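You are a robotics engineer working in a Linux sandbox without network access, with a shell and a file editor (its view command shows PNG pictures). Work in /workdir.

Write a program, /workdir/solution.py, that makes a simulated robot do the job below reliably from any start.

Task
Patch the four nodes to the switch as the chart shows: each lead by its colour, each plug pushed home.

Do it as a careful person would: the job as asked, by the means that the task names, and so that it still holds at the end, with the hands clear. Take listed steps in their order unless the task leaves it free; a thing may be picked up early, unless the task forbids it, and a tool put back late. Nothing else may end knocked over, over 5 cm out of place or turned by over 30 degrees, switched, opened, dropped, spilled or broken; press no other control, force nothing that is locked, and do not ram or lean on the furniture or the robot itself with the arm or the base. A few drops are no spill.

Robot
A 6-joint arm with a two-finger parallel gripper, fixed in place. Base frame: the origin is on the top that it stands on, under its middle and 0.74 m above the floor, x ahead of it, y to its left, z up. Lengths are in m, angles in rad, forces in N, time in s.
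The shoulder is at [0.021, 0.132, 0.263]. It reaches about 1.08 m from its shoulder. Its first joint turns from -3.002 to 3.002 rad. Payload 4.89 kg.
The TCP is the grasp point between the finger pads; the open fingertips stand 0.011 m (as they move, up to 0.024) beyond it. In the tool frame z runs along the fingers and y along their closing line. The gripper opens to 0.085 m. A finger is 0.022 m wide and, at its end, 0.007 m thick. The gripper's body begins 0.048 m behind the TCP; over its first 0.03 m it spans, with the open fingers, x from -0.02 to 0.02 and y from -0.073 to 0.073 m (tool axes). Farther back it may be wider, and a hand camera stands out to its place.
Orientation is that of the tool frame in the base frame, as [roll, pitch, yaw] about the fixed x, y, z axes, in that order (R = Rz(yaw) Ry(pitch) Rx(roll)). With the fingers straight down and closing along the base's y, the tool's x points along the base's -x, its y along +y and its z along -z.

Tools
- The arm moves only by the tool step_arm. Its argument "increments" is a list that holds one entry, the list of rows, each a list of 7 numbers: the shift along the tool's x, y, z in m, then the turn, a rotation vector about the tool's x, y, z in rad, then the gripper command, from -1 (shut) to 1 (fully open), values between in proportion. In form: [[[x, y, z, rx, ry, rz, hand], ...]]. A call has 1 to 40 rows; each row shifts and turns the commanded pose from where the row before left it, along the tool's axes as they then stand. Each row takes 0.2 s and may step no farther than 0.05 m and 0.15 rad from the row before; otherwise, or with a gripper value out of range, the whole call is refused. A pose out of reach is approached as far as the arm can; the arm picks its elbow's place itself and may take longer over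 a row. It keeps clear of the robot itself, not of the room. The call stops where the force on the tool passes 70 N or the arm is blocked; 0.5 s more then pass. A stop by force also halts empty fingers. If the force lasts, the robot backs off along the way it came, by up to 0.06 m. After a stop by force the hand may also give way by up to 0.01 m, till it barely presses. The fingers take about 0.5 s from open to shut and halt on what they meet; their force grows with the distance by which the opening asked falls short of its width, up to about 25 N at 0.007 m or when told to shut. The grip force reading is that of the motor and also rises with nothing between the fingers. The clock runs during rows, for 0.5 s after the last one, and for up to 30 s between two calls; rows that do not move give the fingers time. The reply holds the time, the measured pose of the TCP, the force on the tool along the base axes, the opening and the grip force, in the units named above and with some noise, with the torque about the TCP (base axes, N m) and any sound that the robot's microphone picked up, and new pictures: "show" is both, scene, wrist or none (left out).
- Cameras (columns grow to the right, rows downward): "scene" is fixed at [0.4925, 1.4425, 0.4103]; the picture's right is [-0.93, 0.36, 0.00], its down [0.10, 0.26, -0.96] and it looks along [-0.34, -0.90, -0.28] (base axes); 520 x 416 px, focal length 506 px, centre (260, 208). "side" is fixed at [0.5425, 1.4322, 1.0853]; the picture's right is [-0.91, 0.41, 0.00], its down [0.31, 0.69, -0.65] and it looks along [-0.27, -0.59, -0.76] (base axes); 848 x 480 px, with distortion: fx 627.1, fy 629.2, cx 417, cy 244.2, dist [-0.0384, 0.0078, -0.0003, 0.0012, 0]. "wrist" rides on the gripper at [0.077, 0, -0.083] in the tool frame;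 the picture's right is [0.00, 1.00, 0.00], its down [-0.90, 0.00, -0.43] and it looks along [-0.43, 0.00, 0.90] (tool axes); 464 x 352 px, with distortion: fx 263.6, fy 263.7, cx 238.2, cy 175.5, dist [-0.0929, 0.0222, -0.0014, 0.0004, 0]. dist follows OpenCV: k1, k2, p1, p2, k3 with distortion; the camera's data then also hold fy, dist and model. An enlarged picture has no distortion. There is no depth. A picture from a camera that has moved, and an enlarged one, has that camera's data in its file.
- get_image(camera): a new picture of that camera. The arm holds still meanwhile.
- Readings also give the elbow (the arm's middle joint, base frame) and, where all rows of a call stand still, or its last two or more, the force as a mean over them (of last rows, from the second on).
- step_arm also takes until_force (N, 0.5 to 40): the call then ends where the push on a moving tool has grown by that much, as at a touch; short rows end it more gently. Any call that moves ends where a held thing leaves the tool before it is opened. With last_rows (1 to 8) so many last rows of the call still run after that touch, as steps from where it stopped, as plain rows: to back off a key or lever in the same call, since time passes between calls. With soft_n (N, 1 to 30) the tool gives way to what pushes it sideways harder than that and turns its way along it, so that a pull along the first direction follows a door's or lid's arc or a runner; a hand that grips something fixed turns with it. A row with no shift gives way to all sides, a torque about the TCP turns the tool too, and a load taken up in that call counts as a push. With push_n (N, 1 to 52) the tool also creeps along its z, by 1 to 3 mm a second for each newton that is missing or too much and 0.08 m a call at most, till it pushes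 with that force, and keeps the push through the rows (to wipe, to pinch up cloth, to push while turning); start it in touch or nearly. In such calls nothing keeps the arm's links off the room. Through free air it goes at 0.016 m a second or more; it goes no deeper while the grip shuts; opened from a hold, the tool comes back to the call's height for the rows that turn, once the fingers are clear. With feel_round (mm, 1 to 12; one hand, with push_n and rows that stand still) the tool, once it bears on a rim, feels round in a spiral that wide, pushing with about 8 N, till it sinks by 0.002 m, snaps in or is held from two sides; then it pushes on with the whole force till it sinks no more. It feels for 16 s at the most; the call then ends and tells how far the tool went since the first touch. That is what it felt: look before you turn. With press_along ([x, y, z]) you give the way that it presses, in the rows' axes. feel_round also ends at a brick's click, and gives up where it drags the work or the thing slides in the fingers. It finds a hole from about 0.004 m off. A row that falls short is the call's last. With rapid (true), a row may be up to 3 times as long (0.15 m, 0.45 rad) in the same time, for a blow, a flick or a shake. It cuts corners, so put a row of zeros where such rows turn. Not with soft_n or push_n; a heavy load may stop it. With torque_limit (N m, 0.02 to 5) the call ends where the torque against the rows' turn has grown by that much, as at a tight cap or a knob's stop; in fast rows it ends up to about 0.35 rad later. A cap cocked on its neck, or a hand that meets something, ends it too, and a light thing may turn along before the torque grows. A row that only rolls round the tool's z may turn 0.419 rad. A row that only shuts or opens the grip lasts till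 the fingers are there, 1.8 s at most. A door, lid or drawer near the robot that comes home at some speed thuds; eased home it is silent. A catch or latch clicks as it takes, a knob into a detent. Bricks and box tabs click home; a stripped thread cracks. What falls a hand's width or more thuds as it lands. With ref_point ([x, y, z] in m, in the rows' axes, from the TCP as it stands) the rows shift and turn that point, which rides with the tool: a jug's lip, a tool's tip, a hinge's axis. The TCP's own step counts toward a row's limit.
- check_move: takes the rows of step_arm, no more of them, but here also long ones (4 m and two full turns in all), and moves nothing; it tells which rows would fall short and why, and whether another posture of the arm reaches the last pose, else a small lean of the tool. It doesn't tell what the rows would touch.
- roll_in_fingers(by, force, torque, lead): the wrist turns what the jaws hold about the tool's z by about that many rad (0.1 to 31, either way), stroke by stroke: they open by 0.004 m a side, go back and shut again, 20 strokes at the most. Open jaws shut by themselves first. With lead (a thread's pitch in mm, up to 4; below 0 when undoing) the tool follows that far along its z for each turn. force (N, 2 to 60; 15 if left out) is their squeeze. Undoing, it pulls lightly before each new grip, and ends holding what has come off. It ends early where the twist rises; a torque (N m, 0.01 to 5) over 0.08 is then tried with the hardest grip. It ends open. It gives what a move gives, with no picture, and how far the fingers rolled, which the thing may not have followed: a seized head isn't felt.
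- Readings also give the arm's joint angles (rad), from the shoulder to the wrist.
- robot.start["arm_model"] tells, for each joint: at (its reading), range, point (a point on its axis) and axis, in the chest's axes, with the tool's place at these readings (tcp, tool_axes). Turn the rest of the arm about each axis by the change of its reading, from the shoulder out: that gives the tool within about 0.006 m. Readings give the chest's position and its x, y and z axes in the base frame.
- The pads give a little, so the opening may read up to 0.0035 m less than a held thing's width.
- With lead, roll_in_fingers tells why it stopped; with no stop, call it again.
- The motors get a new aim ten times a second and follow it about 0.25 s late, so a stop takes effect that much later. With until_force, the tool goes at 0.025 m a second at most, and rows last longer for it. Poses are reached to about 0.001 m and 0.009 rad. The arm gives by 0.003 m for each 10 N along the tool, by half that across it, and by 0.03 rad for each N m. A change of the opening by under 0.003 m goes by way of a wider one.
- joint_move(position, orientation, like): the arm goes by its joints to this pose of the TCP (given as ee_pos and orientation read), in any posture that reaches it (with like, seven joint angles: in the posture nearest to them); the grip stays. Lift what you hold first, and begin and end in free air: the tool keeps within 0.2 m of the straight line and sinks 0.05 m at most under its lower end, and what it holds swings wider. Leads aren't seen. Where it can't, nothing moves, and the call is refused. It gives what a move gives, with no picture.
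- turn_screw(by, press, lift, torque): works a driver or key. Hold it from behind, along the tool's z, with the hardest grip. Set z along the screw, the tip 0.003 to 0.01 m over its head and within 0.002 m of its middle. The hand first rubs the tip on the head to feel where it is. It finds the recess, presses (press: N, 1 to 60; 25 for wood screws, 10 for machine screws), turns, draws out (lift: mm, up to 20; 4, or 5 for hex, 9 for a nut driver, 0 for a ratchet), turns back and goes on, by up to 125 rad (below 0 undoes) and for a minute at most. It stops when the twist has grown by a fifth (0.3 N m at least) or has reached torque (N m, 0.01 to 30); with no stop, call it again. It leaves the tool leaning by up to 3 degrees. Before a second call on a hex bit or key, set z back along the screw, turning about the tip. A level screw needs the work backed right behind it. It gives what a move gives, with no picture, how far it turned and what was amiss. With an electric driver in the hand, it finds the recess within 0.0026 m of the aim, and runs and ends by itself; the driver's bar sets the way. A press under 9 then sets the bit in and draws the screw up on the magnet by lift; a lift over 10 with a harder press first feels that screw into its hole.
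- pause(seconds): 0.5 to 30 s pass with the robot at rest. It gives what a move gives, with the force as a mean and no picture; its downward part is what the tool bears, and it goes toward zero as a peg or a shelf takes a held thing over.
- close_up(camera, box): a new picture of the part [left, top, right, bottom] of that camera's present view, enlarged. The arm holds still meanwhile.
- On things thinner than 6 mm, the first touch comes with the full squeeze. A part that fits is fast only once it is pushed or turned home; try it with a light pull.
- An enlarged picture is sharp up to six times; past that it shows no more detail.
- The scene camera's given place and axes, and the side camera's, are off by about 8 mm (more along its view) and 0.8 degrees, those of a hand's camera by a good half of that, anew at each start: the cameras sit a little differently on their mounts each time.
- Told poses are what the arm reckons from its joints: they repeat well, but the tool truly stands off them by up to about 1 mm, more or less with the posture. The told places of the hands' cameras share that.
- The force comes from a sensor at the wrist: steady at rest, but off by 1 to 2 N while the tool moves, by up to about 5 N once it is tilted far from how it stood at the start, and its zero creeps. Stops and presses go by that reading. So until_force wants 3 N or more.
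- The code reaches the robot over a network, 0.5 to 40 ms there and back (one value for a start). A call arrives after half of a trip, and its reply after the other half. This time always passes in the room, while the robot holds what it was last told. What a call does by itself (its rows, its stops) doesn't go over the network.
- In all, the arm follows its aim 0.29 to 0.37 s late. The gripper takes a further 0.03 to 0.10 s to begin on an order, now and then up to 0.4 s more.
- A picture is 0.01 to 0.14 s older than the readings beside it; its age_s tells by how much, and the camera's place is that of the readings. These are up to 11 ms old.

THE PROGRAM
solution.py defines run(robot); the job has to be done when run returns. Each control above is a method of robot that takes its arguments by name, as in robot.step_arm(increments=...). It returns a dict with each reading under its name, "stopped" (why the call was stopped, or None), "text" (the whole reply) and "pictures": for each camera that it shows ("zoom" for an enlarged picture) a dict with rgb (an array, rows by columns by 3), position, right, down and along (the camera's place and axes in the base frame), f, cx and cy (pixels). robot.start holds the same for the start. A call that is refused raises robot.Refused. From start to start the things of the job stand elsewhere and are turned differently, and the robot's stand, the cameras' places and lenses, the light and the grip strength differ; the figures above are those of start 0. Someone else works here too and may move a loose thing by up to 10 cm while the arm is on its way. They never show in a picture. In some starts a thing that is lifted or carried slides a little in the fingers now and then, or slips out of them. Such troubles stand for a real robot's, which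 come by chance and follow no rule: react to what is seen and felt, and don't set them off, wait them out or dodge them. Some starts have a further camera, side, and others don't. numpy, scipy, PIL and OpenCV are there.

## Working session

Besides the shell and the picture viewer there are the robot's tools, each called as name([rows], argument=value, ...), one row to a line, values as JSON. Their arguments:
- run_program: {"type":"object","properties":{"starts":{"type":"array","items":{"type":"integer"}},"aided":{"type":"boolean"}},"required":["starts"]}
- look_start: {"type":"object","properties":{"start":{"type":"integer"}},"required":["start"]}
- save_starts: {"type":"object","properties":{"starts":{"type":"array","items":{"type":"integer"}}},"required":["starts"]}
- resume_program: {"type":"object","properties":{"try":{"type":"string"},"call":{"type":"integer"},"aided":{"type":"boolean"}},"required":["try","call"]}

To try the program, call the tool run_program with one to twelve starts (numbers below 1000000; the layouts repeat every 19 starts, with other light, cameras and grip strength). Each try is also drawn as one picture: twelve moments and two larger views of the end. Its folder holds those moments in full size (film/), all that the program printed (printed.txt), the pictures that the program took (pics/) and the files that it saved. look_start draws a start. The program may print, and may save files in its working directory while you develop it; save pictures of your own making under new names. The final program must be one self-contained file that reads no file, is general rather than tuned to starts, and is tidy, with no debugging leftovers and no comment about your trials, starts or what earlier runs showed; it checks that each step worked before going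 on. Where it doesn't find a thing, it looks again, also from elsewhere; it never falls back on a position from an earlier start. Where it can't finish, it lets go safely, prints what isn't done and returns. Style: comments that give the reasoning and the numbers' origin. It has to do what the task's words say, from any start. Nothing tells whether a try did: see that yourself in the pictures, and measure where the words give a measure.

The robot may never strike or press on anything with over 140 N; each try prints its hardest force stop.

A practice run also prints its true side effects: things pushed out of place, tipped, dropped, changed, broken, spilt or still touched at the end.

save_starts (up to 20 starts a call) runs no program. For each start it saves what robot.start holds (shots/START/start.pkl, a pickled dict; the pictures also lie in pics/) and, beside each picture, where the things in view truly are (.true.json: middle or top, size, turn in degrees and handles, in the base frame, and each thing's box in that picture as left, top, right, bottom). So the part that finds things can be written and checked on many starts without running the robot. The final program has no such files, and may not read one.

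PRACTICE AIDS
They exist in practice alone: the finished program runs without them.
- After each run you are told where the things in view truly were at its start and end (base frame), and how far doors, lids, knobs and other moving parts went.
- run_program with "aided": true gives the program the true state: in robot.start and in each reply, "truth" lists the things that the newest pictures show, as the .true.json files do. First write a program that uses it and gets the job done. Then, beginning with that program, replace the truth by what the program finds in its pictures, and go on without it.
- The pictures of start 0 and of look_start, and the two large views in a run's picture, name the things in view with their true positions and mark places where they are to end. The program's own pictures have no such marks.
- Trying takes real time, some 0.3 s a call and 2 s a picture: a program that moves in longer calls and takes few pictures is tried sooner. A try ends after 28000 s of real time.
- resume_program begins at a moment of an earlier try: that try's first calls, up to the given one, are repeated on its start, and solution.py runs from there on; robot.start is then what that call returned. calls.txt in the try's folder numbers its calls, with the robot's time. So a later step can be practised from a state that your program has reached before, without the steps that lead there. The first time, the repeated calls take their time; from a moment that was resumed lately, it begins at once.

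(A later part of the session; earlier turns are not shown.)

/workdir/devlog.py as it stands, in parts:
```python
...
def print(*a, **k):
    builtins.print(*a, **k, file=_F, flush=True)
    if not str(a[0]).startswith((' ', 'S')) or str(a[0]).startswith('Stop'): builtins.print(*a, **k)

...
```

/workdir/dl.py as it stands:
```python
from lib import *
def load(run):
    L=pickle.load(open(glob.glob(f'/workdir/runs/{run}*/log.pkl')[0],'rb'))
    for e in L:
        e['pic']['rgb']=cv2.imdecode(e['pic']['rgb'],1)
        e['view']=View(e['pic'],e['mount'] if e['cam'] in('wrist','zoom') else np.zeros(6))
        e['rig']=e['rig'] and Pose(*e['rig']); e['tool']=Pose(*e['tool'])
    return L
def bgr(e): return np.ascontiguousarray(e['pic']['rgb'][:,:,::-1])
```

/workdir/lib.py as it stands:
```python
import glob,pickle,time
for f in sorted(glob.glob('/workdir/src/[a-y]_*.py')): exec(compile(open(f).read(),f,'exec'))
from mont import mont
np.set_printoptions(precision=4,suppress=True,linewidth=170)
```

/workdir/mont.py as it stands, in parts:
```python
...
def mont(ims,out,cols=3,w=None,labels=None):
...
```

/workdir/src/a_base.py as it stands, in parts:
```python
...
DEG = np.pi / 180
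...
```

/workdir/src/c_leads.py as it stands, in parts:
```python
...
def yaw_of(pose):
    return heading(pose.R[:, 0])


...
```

run_program(starts=[114,119,123,124,126,128,129,130,131,132], aided=true)

```text
start 114: the program ran to its end; ended at 844 s after 463 calls; force stops 0; side effects: none; picture: runs/021_start114/film.png
truly, at the start (base frame, m): red patch lead middle [0.31, 0.762, 0.003]; red patch plug middle [0.216, 0.759, 0.006], turned 78.0 degrees; red patch plug middle [0.225, 0.801, 0.007], turned 79.0 degrees; green patch lead middle [0.234, 0.6, 0.003]; green patch plug middle [0.142, 0.584, 0.006], turned 87.0 degrees; green patch plug middle [0.144, 0.627, 0.006], turned 87.0 degrees; yellow patch lead middle [0.22, 0.806, 0.003]; yellow patch plug middle [0.131, 0.776, 0.006], turned 95.0 degrees; yellow patch plug middle [0.127, 0.819, 0.006], turned 95.0 degrees; blue patch lead middle [0.238, 0.721, 0.003]; blue patch plug middle [0.163, 0.683, 0.006], turned 120.0 degrees; blue patch plug middle [0.141, 0.72, 0.006], turned 120.0 degrees; orange t-shirt middle [0.127, 0.393, 0.03], its own corners (two of the hem, then the upper outer ends) [[0.162, 0.382, 0.001], [0.152, 0.324, 0.002], [0.171, 0.361, 0.023], [0.092, 0.393, 0.001]], the middle of its top edge [0.093, 0.329, 0.002], 21% lying open; patch rig middle [0.031, 0.737, 0.039], turned 89.0 degrees; patch chart middle [-0.11, 0.755, 0.13], turned 97.0 degrees
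truly, at the end (base frame, m): red patch lead middle [0.167, 0.662, 0.022]; red patch plug middle [0.085, 0.586, 0.042], turned 88.0 degrees; red patch plug middle [0.091, 0.749, 0.042], turned 85.0 degrees; green patch lead middle [0.175, 0.657, 0.023]; green patch plug middle [0.086, 0.631, 0.042], turned 88.0 degrees; green patch plug middle [0.089, 0.69, 0.042], turned 88.0 degrees; yellow patch lead middle [0.18, 0.805, 0.022]; yellow patch plug middle [0.091, 0.779, 0.042], turned 88.0 degrees; yellow patch plug middle [0.094, 0.838, 0.042], turned 88.0 degrees; blue patch lead middle [0.17, 0.792, 0.022]; blue patch plug middle [0.089, 0.72, 0.042], turned 91.0 degrees; blue patch plug middle [0.095, 0.883, 0.042], turned 86.0 degrees; patch rig middle [0.028, 0.737, 0.039], turned 88.0 degrees; yellow node module middle [0.178, 0.955, 0.03], turned 90.0 degrees; green node module middle [0.083, 0.955, 0.03], turned 90.0 degrees; patch chart middle [-0.11, 0.755, 0.13], turned 97.0 degrees
All four leads are patched and latched.

start 119: the program ran to its end; ended at 767 s after 417 calls; force stops 0; side effects: none; picture: runs/021_start119/film.png
truly, at the start (base frame, m): red patch lead middle [0.669, -0.243, 0.003]; red patch plug middle [0.697, -0.332, 0.006], turned -176.0 degrees; red patch plug middle [0.654, -0.335, 0.006], turned -176.0 degrees; green patch lead middle [0.867, -0.23, 0.003]; green patch plug middle [0.86, -0.324, 0.006], turned 163.0 degrees; green patch plug middle [0.819, -0.311, 0.006], turned 163.0 degrees; yellow patch lead middle [0.551, -0.239, 0.003]; yellow patch plug middle [0.603, -0.317, 0.006], turned -160.0 degrees; yellow patch plug middle [0.562, -0.332, 0.006], turned -160.0 degrees; blue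 patch lead middle [0.759, -0.22, 0.003]; blue patch plug middle [0.778, -0.312, 0.006], turned 178.0 degrees; blue patch plug middle [0.735, -0.311, 0.006], turned 178.0 degrees; red node module middle [0.453, -0.417, 0.031], turned -180.0 degrees; green node module middle [0.495, -0.417, 0.031], turned -180.0 degrees; orange node module middle [0.453, -0.322, 0.031], turned -180.0 degrees; yellow node module middle [0.495, -0.322, 0.031], turned -180.0 degrees
truly, at the end (base frame, m): red patch lead middle [0.783, -0.304, 0.021]; red patch plug middle [0.86, -0.386, 0.042], turned -180.0 degrees; red patch plug middle [0.698, -0.38, 0.042], turned 175.0 degrees; green patch lead middle [0.79, -0.295, 0.022]; green patch plug middle [0.815, -0.384, 0.042], turned 178.0 degrees; green patch plug middle [0.757, -0.382, 0.042], turned 178.0 degrees; yellow patch lead middle [0.643, -0.289, 0.023]; yellow patch plug middle [0.667, -0.378, 0.042], turned 177.0 degrees; yellow patch plug middle [0.61, -0.376, 0.042], turned 177.0 degrees; blue patch lead middle [0.649, -0.297, 0.023]; blue patch plug middle [0.727, -0.381, 0.042], turned -180.0 degrees; blue patch plug middle [0.564, -0.373, 0.042], turned 174.0 degrees; patch rig middle [0.71, -0.442, 0.04], turned 177.0 degrees; yellow node module middle [0.495, -0.322, 0.031], turned -180.0 degrees; green node module middle [0.495, -0.417, 0.031], turned -180.0 degrees; power module middle [0.495, -0.222, 0.026], turned 180.0 degrees
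All four leads are patched and latched.

start 123: the program ran to its end; ended at 1008 s after 523 calls; force stops 0; side effects: none; picture: runs/021_start123/film.png
truly, at the start (base frame, m): red patch lead middle [0.262, 0.765, 0.003]; red patch plug middle [0.168, 0.762, 0.006], turned 79.0 degrees; red patch plug middle [0.176, 0.804, 0.006], turned 79.0 degrees; green patch lead middle [0.226, 0.62, 0.003]; green patch plug middle [0.135, 0.599, 0.006], turned 90.0 degrees; green patch plug middle [0.135, 0.642, 0.006], turned 90.0 degrees; yellow patch lead middle [0.28, 0.859, 0.003]; yellow patch plug middle [0.187, 0.849, 0.006], turned 83.0 degrees; yellow patch plug middle [0.192, 0.892, 0.006], turned 83.0 degrees; blue patch lead middle [0.313, 0.687, 0.003]; blue patch plug middle [0.222, 0.663, 0.006], turned 92.0 degrees; blue patch plug middle [0.221, 0.706, 0.006], turned 92.0 degrees; orange t-shirt middle [0.127, 0.393, 0.03], its own corners (two of the hem, then the upper outer ends) [[0.162, 0.382, 0.002], [0.152, 0.324, 0.002], [0.171, 0.361, 0.023], [0.092, 0.393, 0.002]], the middle of its top edge [0.093, 0.329, 0.002], 21% lying open
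truly, at the end (base frame, m): red patch lead middle [0.178, 0.672, 0.021]; red patch plug middle [0.099, 0.591, 0.042], turned 91.0 degrees; red patch plug middle [0.1, 0.754, 0.042], turned 88.0 degrees; green patch lead middle [0.188, 0.666, 0.022]; green patch plug middle [0.1, 0.637, 0.042], turned 89.0 degrees; green patch plug middle [0.1, 0.695, 0.042], turned 90.0 degrees; yellow patch lead middle [0.188, 0.814, 0.024]; yellow patch plug middle [0.1, 0.785, 0.042], turned 90.0 degrees; yellow patch plug middle [0.1, 0.843, 0.042], turned 89.0 degrees; blue patch lead middle [0.179, 0.808, 0.023]; blue patch plug middle [0.1, 0.726, 0.042], turned 92.0 degrees; blue patch plug middle [0.1, 0.888, 0.042], turned 89.0 degrees; patch rig middle [0.038, 0.74, 0.04], turned 90.0 degrees; yellow node module middle [0.178, 0.955, 0.031], turned 90.0 degrees; green node module middle [0.083, 0.955, 0.031], turned 90.0 degrees; patch chart middle [-0.108, 0.758, 0.13], turned 87.0 degrees
a pose is out of reach; looking again
the fingers met something beside the yellow plug; looking again
All four leads are patched and latched.

start 124: the program ran to its end; ended at 783 s after 417 calls; force stops 0; side effects: none; picture: runs/021_start124/film.png
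truly, at the start (base frame, m): red patch lead middle [0.671, -0.222, 0.003]; red patch plug middle [0.696, -0.313, 0.006], turned -178.0 degrees; red patch plug middle [0.653, -0.314, 0.006], turned -178.0 degrees; green patch lead middle [0.811, -0.213, 0.003]; green patch plug middle [0.857, -0.295, 0.006], turned -164.0 degrees; green patch plug middle [0.816, -0.307, 0.006], turned -164.0 degrees; yellow patch lead middle [0.559, -0.205, 0.003]; yellow patch plug middle [0.595, -0.292, 0.006], turned -171.0 degrees; yellow patch plug middle [0.552, -0.299, 0.006], turned -171.0 degrees; blue patch lead middle [0.763, -0.283, 0.003]; blue patch plug middle [0.773, -0.376, 0.006], turned 173.0 degrees; blue patch plug middle [0.73, -0.371, 0.006], turned 173.0 degrees; card holder middle [0.146, -0.322, 0.007], turned 180.0 degrees; carrier board leaflet middle [0.31, -0.591, 0.133], turned 180.0 degrees; blue deck middle [0.02, -0.367, 0.017], turned -177.0 degrees; red node module middle [0.453, -0.417, 0.031], turned 180.0 degrees
truly, at the end (base frame, m): red patch lead middle [0.776, -0.338, 0.023]; red patch plug middle [0.858, -0.416, 0.042], turned -176.0 degrees; red patch plug middle [0.695, -0.419, 0.042], turned 179.0 degrees; green patch lead middle [0.782, -0.33, 0.022]; green patch plug middle [0.813, -0.418, 0.042], turned -179.0 degrees; green patch plug middle [0.755, -0.418, 0.042], turned -179.0 degrees; yellow patch lead middle [0.634, -0.333, 0.022]; yellow patch plug middle [0.665, -0.419, 0.042], turned -179.0 degrees; yellow patch plug middle [0.607, -0.421, 0.042], turned -179.0 degrees; blue patch lead middle [0.641, -0.34, 0.022]; blue patch plug middle [0.724, -0.419, 0.042], turned -176.0 degrees; blue patch plug middle [0.561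, -0.421, 0.042], turned 178.0 degrees; patch rig middle [0.711, -0.481, 0.04], turned -179.0 degrees; green node module middle [0.495, -0.417, 0.031], turned -180.0 degrees; yellow node module middle [0.495, -0.322, 0.031], turned -180.0 degrees; patch chart middle [0.726, -0.609, 0.13], turned -178.0 degrees
All four leads are patched and latched.

start 126: the program ran to its end; ended at 987 s after 521 calls; force stops 0; side effects: none; picture: runs/021_start126/film.png
truly, at the start (base frame, m): red patch lead middle [0.253, 0.781, 0.003]; red patch plug middle [0.164, 0.752, 0.006], turned 95.0 degrees; red patch plug middle [0.16, 0.795, 0.006], turned 95.0 degrees; green patch lead middle [0.319, 0.6, 0.004]; green patch plug middle [0.226, 0.595, 0.006], turned 80.0 degrees; green patch plug middle [0.233, 0.637, 0.007], turned 80.0 degrees; yellow patch lead middle [0.318, 0.864, 0.003]; yellow patch plug middle [0.232, 0.827, 0.006], turned 100.0 degrees; yellow patch plug middle [0.225, 0.87, 0.006], turned 100.0 degrees; blue patch lead middle [0.234, 0.637, 0.003]; blue patch plug middle [0.14, 0.639, 0.006], turned 75.0 degrees; blue patch plug middle [0.151, 0.681, 0.006], turned 75.0 degrees; patch rig middle [0.038, 0.74, 0.04], turned 90.0 degrees; orange t-shirt middle [0.127, 0.393, 0.03], its own corners (two of the hem, then the upper outer ends) [[0.162, 0.382, 0.002], [0.152, 0.324, 0.002], [0.171, 0.361, 0.023], [0.092, 0.393, 0.002]], the middle of its top edge [0.093, 0.33, 0.002], 21% lying open; patch chart middle [-0.099, 0.759, 0.13], turned 90.0 degrees
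truly, at the end (base frame, m): red patch lead middle [0.178, 0.673, 0.022]; red patch plug middle [0.1, 0.591, 0.042], turned 91.0 degrees; red patch plug middle [0.1, 0.754, 0.042], turned 89.0 degrees; green patch lead middle [0.165, 0.632, 0.029]; green patch plug middle [0.1, 0.695, 0.042], turned 90.0 degrees; green patch plug middle [0.1, 0.637, 0.041], turned 90.0 degrees; yellow patch lead middle [0.188, 0.814, 0.024]; yellow patch plug middle [0.099, 0.785, 0.042], turned 90.0 degrees; yellow patch plug middle [0.1, 0.843, 0.042], turned 90.0 degrees; blue patch lead middle [0.179, 0.807, 0.022]; blue patch plug middle [0.1, 0.726, 0.042], turned 92.0 degrees; blue patch plug middle [0.099, 0.888, 0.042], turned 87.0 degrees; patch rig middle [0.038, 0.74, 0.04], turned 90.0 degrees; yellow node module middle [0.178, 0.955, 0.031], turned 90.0 degrees; green node module middle [0.083, 0.955, 0.031], turned 90.0 degrees; patch chart middle [-0.099, 0.759, 0.13], turned 90.0 degrees
the green plug didn't lie flat; looking again
the green plug didn't lie flat; looking again
All four leads are patched and latched.

start 128: the program ran to its end; ended at 707 s after 396 calls; force stops 0; side effects: none; picture: runs/021_start128/film.png
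truly, at the start (base frame, m): red patch lead middle [0.245, 0.783, 0.003]; red patch plug middle [0.152, 0.769, 0.006], turned 85.0 degrees; red patch plug middle [0.155, 0.812, 0.006], turned 85.0 degrees; green patch lead middle [0.268, 0.612, 0.003]; green patch plug middle [0.177, 0.59, 0.006], turned 91.0 degrees; green patch plug middle [0.177, 0.633, 0.006], turned 91.0 degrees; yellow patch lead middle [0.265, 0.897, 0.003]; yellow patch plug middle [0.183, 0.853, 0.006], turned 105.0 degrees; yellow patch plug middle [0.172, 0.894, 0.006], turned 105.0 degrees; blue patch lead middle [0.315, 0.726, 0.003]; blue patch plug middle [0.224, 0.699, 0.006], turned 93.0 degrees; blue patch plug middle [0.222, 0.742, 0.006], turned 93.0 degrees; orange t-shirt middle [0.127, 0.393, 0.03], its own corners (two of the hem, then the upper outer ends) [[0.162, 0.382, 0.002], [0.152, 0.324, 0.002], [0.171, 0.361, 0.023], [0.092, 0.393, 0.002]], the middle of its top edge [0.093, 0.329, 0.002], 21% lying open
truly, at the end (base frame, m): red patch lead middle [0.135, 0.674, 0.028]; red patch plug middle [0.091, 0.595, 0.042], turned 93.0 degrees; red patch plug middle [0.085, 0.758, 0.042], turned 90.0 degrees; green patch lead middle [0.176, 0.672, 0.024]; green patch plug middle [0.09, 0.64, 0.043], turned 92.0 degrees; green patch plug middle [0.087, 0.698, 0.042], turned 92.0 degrees; yellow patch lead middle [0.171, 0.821, 0.026]; yellow patch plug middle [0.083, 0.788, 0.042], turned 92.0 degrees; yellow patch plug middle [0.081, 0.846, 0.042], turned 92.0 degrees; blue patch lead middle [0.163, 0.813, 0.026]; blue patch plug middle [0.086, 0.729, 0.042], turned 95.0 degrees; blue patch plug middle [0.079, 0.891, 0.042], turned 90.0 degrees; patch rig middle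 [0.024, 0.741, 0.04], turned 92.0 degrees; green node module middle [0.083, 0.955, 0.031], turned 90.0 degrees; yellow node module middle [0.178, 0.955, 0.031], turned 90.0 degrees; patch chart middle [-0.116, 0.743, 0.13], turned 86.0 degrees
All four leads are patched and latched.

start 129: the program ran to its end; ended at 53 s after 25 calls; force stops 0; side effects: none; picture: runs/021_start129/film.png
truly, at the start (base frame, m): red patch lead middle [0.231, 0.783, 0.003]; red patch plug middle [0.143, 0.754, 0.006], turned 95.0 degrees; red patch plug middle [0.137, 0.795, 0.006], turned 92.0 degrees; green patch lead middle [0.312, 0.61, 0.003]; green patch plug middle [0.219, 0.6, 0.006], turned 83.0 degrees; green patch plug middle [0.224, 0.643, 0.006], turned 83.0 degrees; yellow patch lead middle [0.241, 0.834, 0.004]; yellow patch plug middle [0.153, 0.862, 0.006], turned 60.0 degrees; yellow patch plug middle [0.163, 0.88, 0.006], turned 73.0 degrees; blue patch lead middle [0.308, 0.759, 0.004]; blue patch plug middle [0.217, 0.737, 0.006], turned 90.0 degrees; blue patch plug middle [0.216, 0.779, 0.007], turned 90.0 degrees; orange t-shirt middle [0.127, 0.393, 0.03], its own corners (two of the hem, then the upper outer ends) [[0.162, 0.382, 0.002], [0.152, 0.324, 0.002], [0.171, 0.361, 0.023], [0.092, 0.393, 0.002]], the middle of its top edge [0.093, 0.33, 0.002], 21% lying open; patch chart middle [-0.111, 0.748, 0.13], turned 91.0 degrees; patch rig middle [0.038, 0.74, 0.04], turned 90.0 degrees
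truly, at the end (base frame, m): red patch lead middle [0.231, 0.783, 0.003]; red patch plug middle [0.143, 0.754, 0.006], turned 95.0 degrees; red patch plug middle [0.137, 0.795, 0.006], turned 92.0 degrees; green patch lead middle [0.312, 0.61, 0.003]; green patch plug middle [0.219, 0.6, 0.006], turned 83.0 degrees; green patch plug middle [0.224, 0.643, 0.006], turned 83.0 degrees; yellow patch lead middle [0.241, 0.834, 0.004]; yellow patch plug middle [0.153, 0.862, 0.006], turned 60.0 degrees; yellow patch plug middle [0.163, 0.88, 0.006], turned 73.0 degrees; blue patch lead middle [0.308, 0.759, 0.004]; blue patch plug middle [0.217, 0.737, 0.006], turned 90.0 degrees; blue patch plug middle [0.216, 0.779, 0.007], turned 90.0 degrees
Stopped: the switch wasn't found
Not patched: A, B, 1, 2, 3, 4, C, D

start 130: the program ran to its end; ended at 815 s after 444 calls; force stops 0; side effects: none; picture: runs/021_start130/film.png
truly, at the start (base frame, m): red patch lead middle [0.244, 0.797, 0.003]; red patch plug middle [0.158, 0.759, 0.006], turned 100.0 degrees; red patch plug middle [0.15, 0.801, 0.006], turned 100.0 degrees; green patch lead middle [0.288, 0.608, 0.003]; green patch plug middle [0.199, 0.578, 0.006], turned 96.0 degrees; green patch plug middle [0.195, 0.621, 0.006], turned 96.0 degrees; yellow patch lead middle [0.299, 0.876, 0.003]; yellow patch plug middle [0.206, 0.863, 0.006], turned 84.0 degrees; yellow patch plug middle [0.21, 0.906, 0.006], turned 84.0 degrees; blue patch lead middle [0.245, 0.696, 0.003]; blue patch plug middle [0.154, 0.669, 0.006], turned 93.0 degrees; blue patch plug middle [0.152, 0.712, 0.006], turned 93.0 degrees; orange t-shirt middle [0.127, 0.393, 0.03], its own corners (two of the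 hem, then the upper outer ends) [[0.162, 0.382, 0.002], [0.152, 0.324, 0.002], [0.171, 0.361, 0.023], [0.092, 0.393, 0.002]], the middle of its top edge [0.093, 0.329, 0.002], 21% lying open
truly, at the end (base frame, m): red patch lead middle [0.166, 0.662, 0.021]; red patch plug middle [0.083, 0.587, 0.042], turned 88.0 degrees; red patch plug middle [0.092, 0.75, 0.042], turned 84.0 degrees; green patch lead middle [0.175, 0.657, 0.022]; green patch plug middle [0.087, 0.633, 0.042], turned 87.0 degrees; green patch plug middle [0.089, 0.691, 0.042], turned 87.0 degrees; yellow patch lead middle [0.184, 0.804, 0.025]; yellow patch plug middle [0.094, 0.781, 0.042], turned 87.0 degrees; yellow patch plug middle [0.098, 0.839, 0.042], turned 87.0 degrees; blue patch lead middle [0.175, 0.798, 0.024]; blue patch plug middle [0.091, 0.721, 0.042], turned 89.0 degrees; blue patch plug middle [0.1, 0.884, 0.042], turned 84.0 degrees; patch rig middle [0.03, 0.739, 0.04], turned 87.0 degrees; yellow node module middle [0.178, 0.955, 0.031], turned 90.0 degrees; green node module middle [0.083, 0.955, 0.031], turned 90.0 degrees; module holder middle [0.176, 0.976, 0.007], turned 90.0 degrees
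All four leads are patched and latched.

start 131: the program ran to its end; ended at 843 s after 443 calls; force stops 0; side effects: none; picture: runs/021_start131/film.png
truly, at the start (base frame, m): red patch lead middle [0.231, 0.759, 0.003]; red patch plug middle [0.137, 0.758, 0.006], turned 77.0 degrees; red patch plug middle [0.147, 0.8, 0.006], turned 77.0 degrees; green patch lead middle [0.248, 0.633, 0.003]; green patch plug middle [0.167, 0.587, 0.006], turned 107.0 degrees; green patch plug middle [0.154, 0.628, 0.006], turned 107.0 degrees; yellow patch lead middle [0.308, 0.847, 0.003]; yellow patch plug middle [0.214, 0.844, 0.006], turned 79.0 degrees; yellow patch plug middle [0.223, 0.886, 0.006], turned 79.0 degrees; blue patch lead middle [0.321, 0.692, 0.003]; blue patch plug middle [0.229, 0.669, 0.006], turned 92.0 degrees; blue patch plug middle [0.229, 0.712, 0.006], turned 90.0 degrees; orange t-shirt middle [0.127, 0.393, 0.03], its own corners (two of the hem, then the upper outer ends) [[0.162, 0.382, 0.001], [0.152, 0.324, 0.002], [0.171, 0.361, 0.023], [0.092, 0.393, 0.001]], the middle of its top edge [0.093, 0.329, 0.002], 21% lying open
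truly, at the end (base frame, m): red patch lead middle [0.178, 0.669, 0.021]; red patch plug middle [0.097, 0.592, 0.042], turned 91.0 degrees; red patch plug middle [0.102, 0.754, 0.042], turned 85.0 degrees; green patch lead middle [0.187, 0.663, 0.022]; green patch plug middle [0.099, 0.637, 0.042], turned 88.0 degrees; green patch plug middle [0.1, 0.695, 0.042], turned 88.0 degrees; yellow patch lead middle [0.193, 0.811, 0.025]; yellow patch plug middle [0.104, 0.785, 0.042], turned 88.0 degrees; yellow patch plug middle [0.106, 0.842, 0.042], turned 88.0 degrees; blue patch lead middle [0.184, 0.804, 0.023]; blue patch plug middle [0.101, 0.726, 0.042], turned 91.0 degrees; blue patch plug middle [0.107, 0.888, 0.042], turned 85.0 degrees; patch rig middle [0.04, 0.742, 0.039], turned 88.0 degrees; yellow node module middle [0.178, 0.955, 0.03], turned 90.0 degrees; green node module middle [0.083, 0.955, 0.03], turned 90.0 degrees; patch chart middle [-0.101, 0.73, 0.13], turned 89.0 degrees
All four leads are patched and latched.

start 132: the program ran to its end; ended at 810 s after 446 calls; force stops 0; side effects: none; picture: runs/021_start132/film.png
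truly, at the start (base frame, m): red patch lead middle [0.652, -0.197, 0.003]; red patch plug middle [0.695, -0.28, 0.006], turned -166.0 degrees; red patch plug middle [0.653, -0.291, 0.006], turned -166.0 degrees; green patch lead middle [0.864, -0.227, 0.003]; green patch plug middle [0.864, -0.321, 0.006], turned 167.0 degrees; green patch plug middle [0.822, -0.311, 0.006], turned 167.0 degrees; yellow patch lead middle [0.55, -0.189, 0.003]; yellow patch plug middle [0.59, -0.274, 0.006], turned -168.0 degrees; yellow patch plug middle [0.548, -0.283, 0.006], turned -168.0 degrees; blue patch lead middle [0.781, -0.215, 0.003]; blue patch plug middle [0.782, -0.309, 0.006], turned 167.0 degrees; blue patch plug middle [0.74, -0.299, 0.006], turned 167.0 degrees; carrier board leaflet middle [0.31, -0.591, 0.133], turned 180.0 degrees; red node module middle [0.453, -0.417, 0.031], turned -180.0 degrees; green node module middle [0.495, -0.417, 0.031], turned -180.0 degrees; orange node module middle [0.453, -0.322, 0.031], turned -180.0 degrees
truly, at the end (base frame, m): red patch lead middle [0.762, -0.277, 0.023]; red patch plug middle [0.844, -0.355, 0.042], turned -177.0 degrees; red patch plug middle [0.681, -0.357, 0.042], turned -180.0 degrees; green patch lead middle [0.768, -0.268, 0.022]; green patch plug middle [0.799, -0.355, 0.042], turned -179.0 degrees; green patch plug middle [0.741, -0.356, 0.042], turned -179.0 degrees; yellow patch lead middle [0.62, -0.271, 0.022]; yellow patch plug middle [0.651, -0.357, 0.042], turned -179.0 degrees; yellow patch plug middle [0.593, -0.359, 0.042], turned -179.0 degrees; blue patch lead middle [0.627, -0.278, 0.022]; blue patch plug middle [0.71, -0.357, 0.042], turned -177.0 degrees; blue patch plug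 middle [0.547, -0.358, 0.042], turned 180.0 degrees; patch rig middle [0.697, -0.419, 0.04], turned -179.0 degrees; yellow node module middle [0.495, -0.322, 0.031], turned -180.0 degrees; power module middle [0.495, -0.222, 0.026], turned 180.0 degrees; green node module middle [0.495, -0.417, 0.031], turned -180.0 degrees
All four leads are patched and latched.
```

```bash
cd /workdir; cat runs/021_start129/details.txt | cut -c1-200; python - <<'E'
from dl import *
L=load('021_start129')
for e in L: print(e['n'],e['cam'],e['rig'] and (np.round(e['rig'].p,3),round(yaw_of(e['rig'])/DEG)), np.round(e['tool'].p,2))
mont([bgr(e) for e in L[:8]],'v/m.png',4,400,[str(e['n']) for e in L[:8]])
E
```

```text
  skip 0.06 0 0.33
   [23 stop: stopped in row 11: the arm was blocked; the commanded pose is now the ]
  skip 0.05 0 0.45
Stopped: the switch wasn't found
Not patched: A, B, 1, 2, 3, 4, C, D
1 scene None [0.06 0.47 0.38]
2 side None [0.06 0.47 0.38]
4 wrist (array([0.098, 0.732, 0.   ]), 0) [0.16 0.73 0.33]
6 wrist (array([0.098, 0.732, 0.   ]), 0) [0.16 0.61 0.3 ]
8 wrist (array([0.002, 0.733, 0.   ]), 180) [-0.06  0.73  0.33]
10 wrist (array([0.002, 0.733, 0.   ]), 180) [-0.06  0.85  0.3 ]
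12 wrist (array([0.142, 0.443, 0.   ]), 57) [0.27 0.43 0.3 ]
14 wrist (array([0.65, 0.  , 0.  ]), 180) [ 0.6  -0.    0.45]
16 wrist (array([0.536, 0.367, 0.   ]), -146) [0.49 0.34 0.45]
18 wrist (array([0.432, 0.501, 0.   ]), 105) [0.42 0.56 0.33]
20 wrist (array([0.432, 0.501, 0.   ]), 105) [0.53 0.59 0.3 ]
22 wrist (array([ 0.536, -0.367,  0.   ]), 146) [ 0.49 -0.34  0.45]
25 wrist (array([ 0.236, -0.606,  0.   ]), 111) [ 0.22 -0.56  0.45]
```

```bash
cd /workdir; ls; wc -l src/*; cat mk.sh build.sh
```

```text
ba0.pkl
ba0.py
build.sh
ca.py
cand.py
dev.py
devlog.py
devx.py
dl.py
ev.py
ex.py
exlib.py
lib.py
mk.sh
mkres.py
mont.py
old
pics
resume.py
runs
shots
solution.py
src
st.py
start0
sv.py
t1.py
t10.py
t11.py
t12.py
t13.py
t14.py
t2.py
t3.py
t4.py
t5.py
t6.py
t7.py
t8.py
t9.py
tm.py
v
  249 src/a_base.py
  179 src/b_rig.py
  313 src/c_leads.py
   69 src/d_chart.py
  140 src/e_grasp.py
  573 src/f_job.py
 1523 total
cd /workdir; cat src/[a-y]_*.py devlog.py > solution.py; python -c "import ast;ast.parse(open('solution.py').read())"
cd /workdir; cat src/[a-y]_*.py | grep -v '#DBG' > solution.py; python -c "import ast;ast.parse(open('solution.py').read())"; python -m pyflakes solution.py 2>/dev/null; wc -l solution.py
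```

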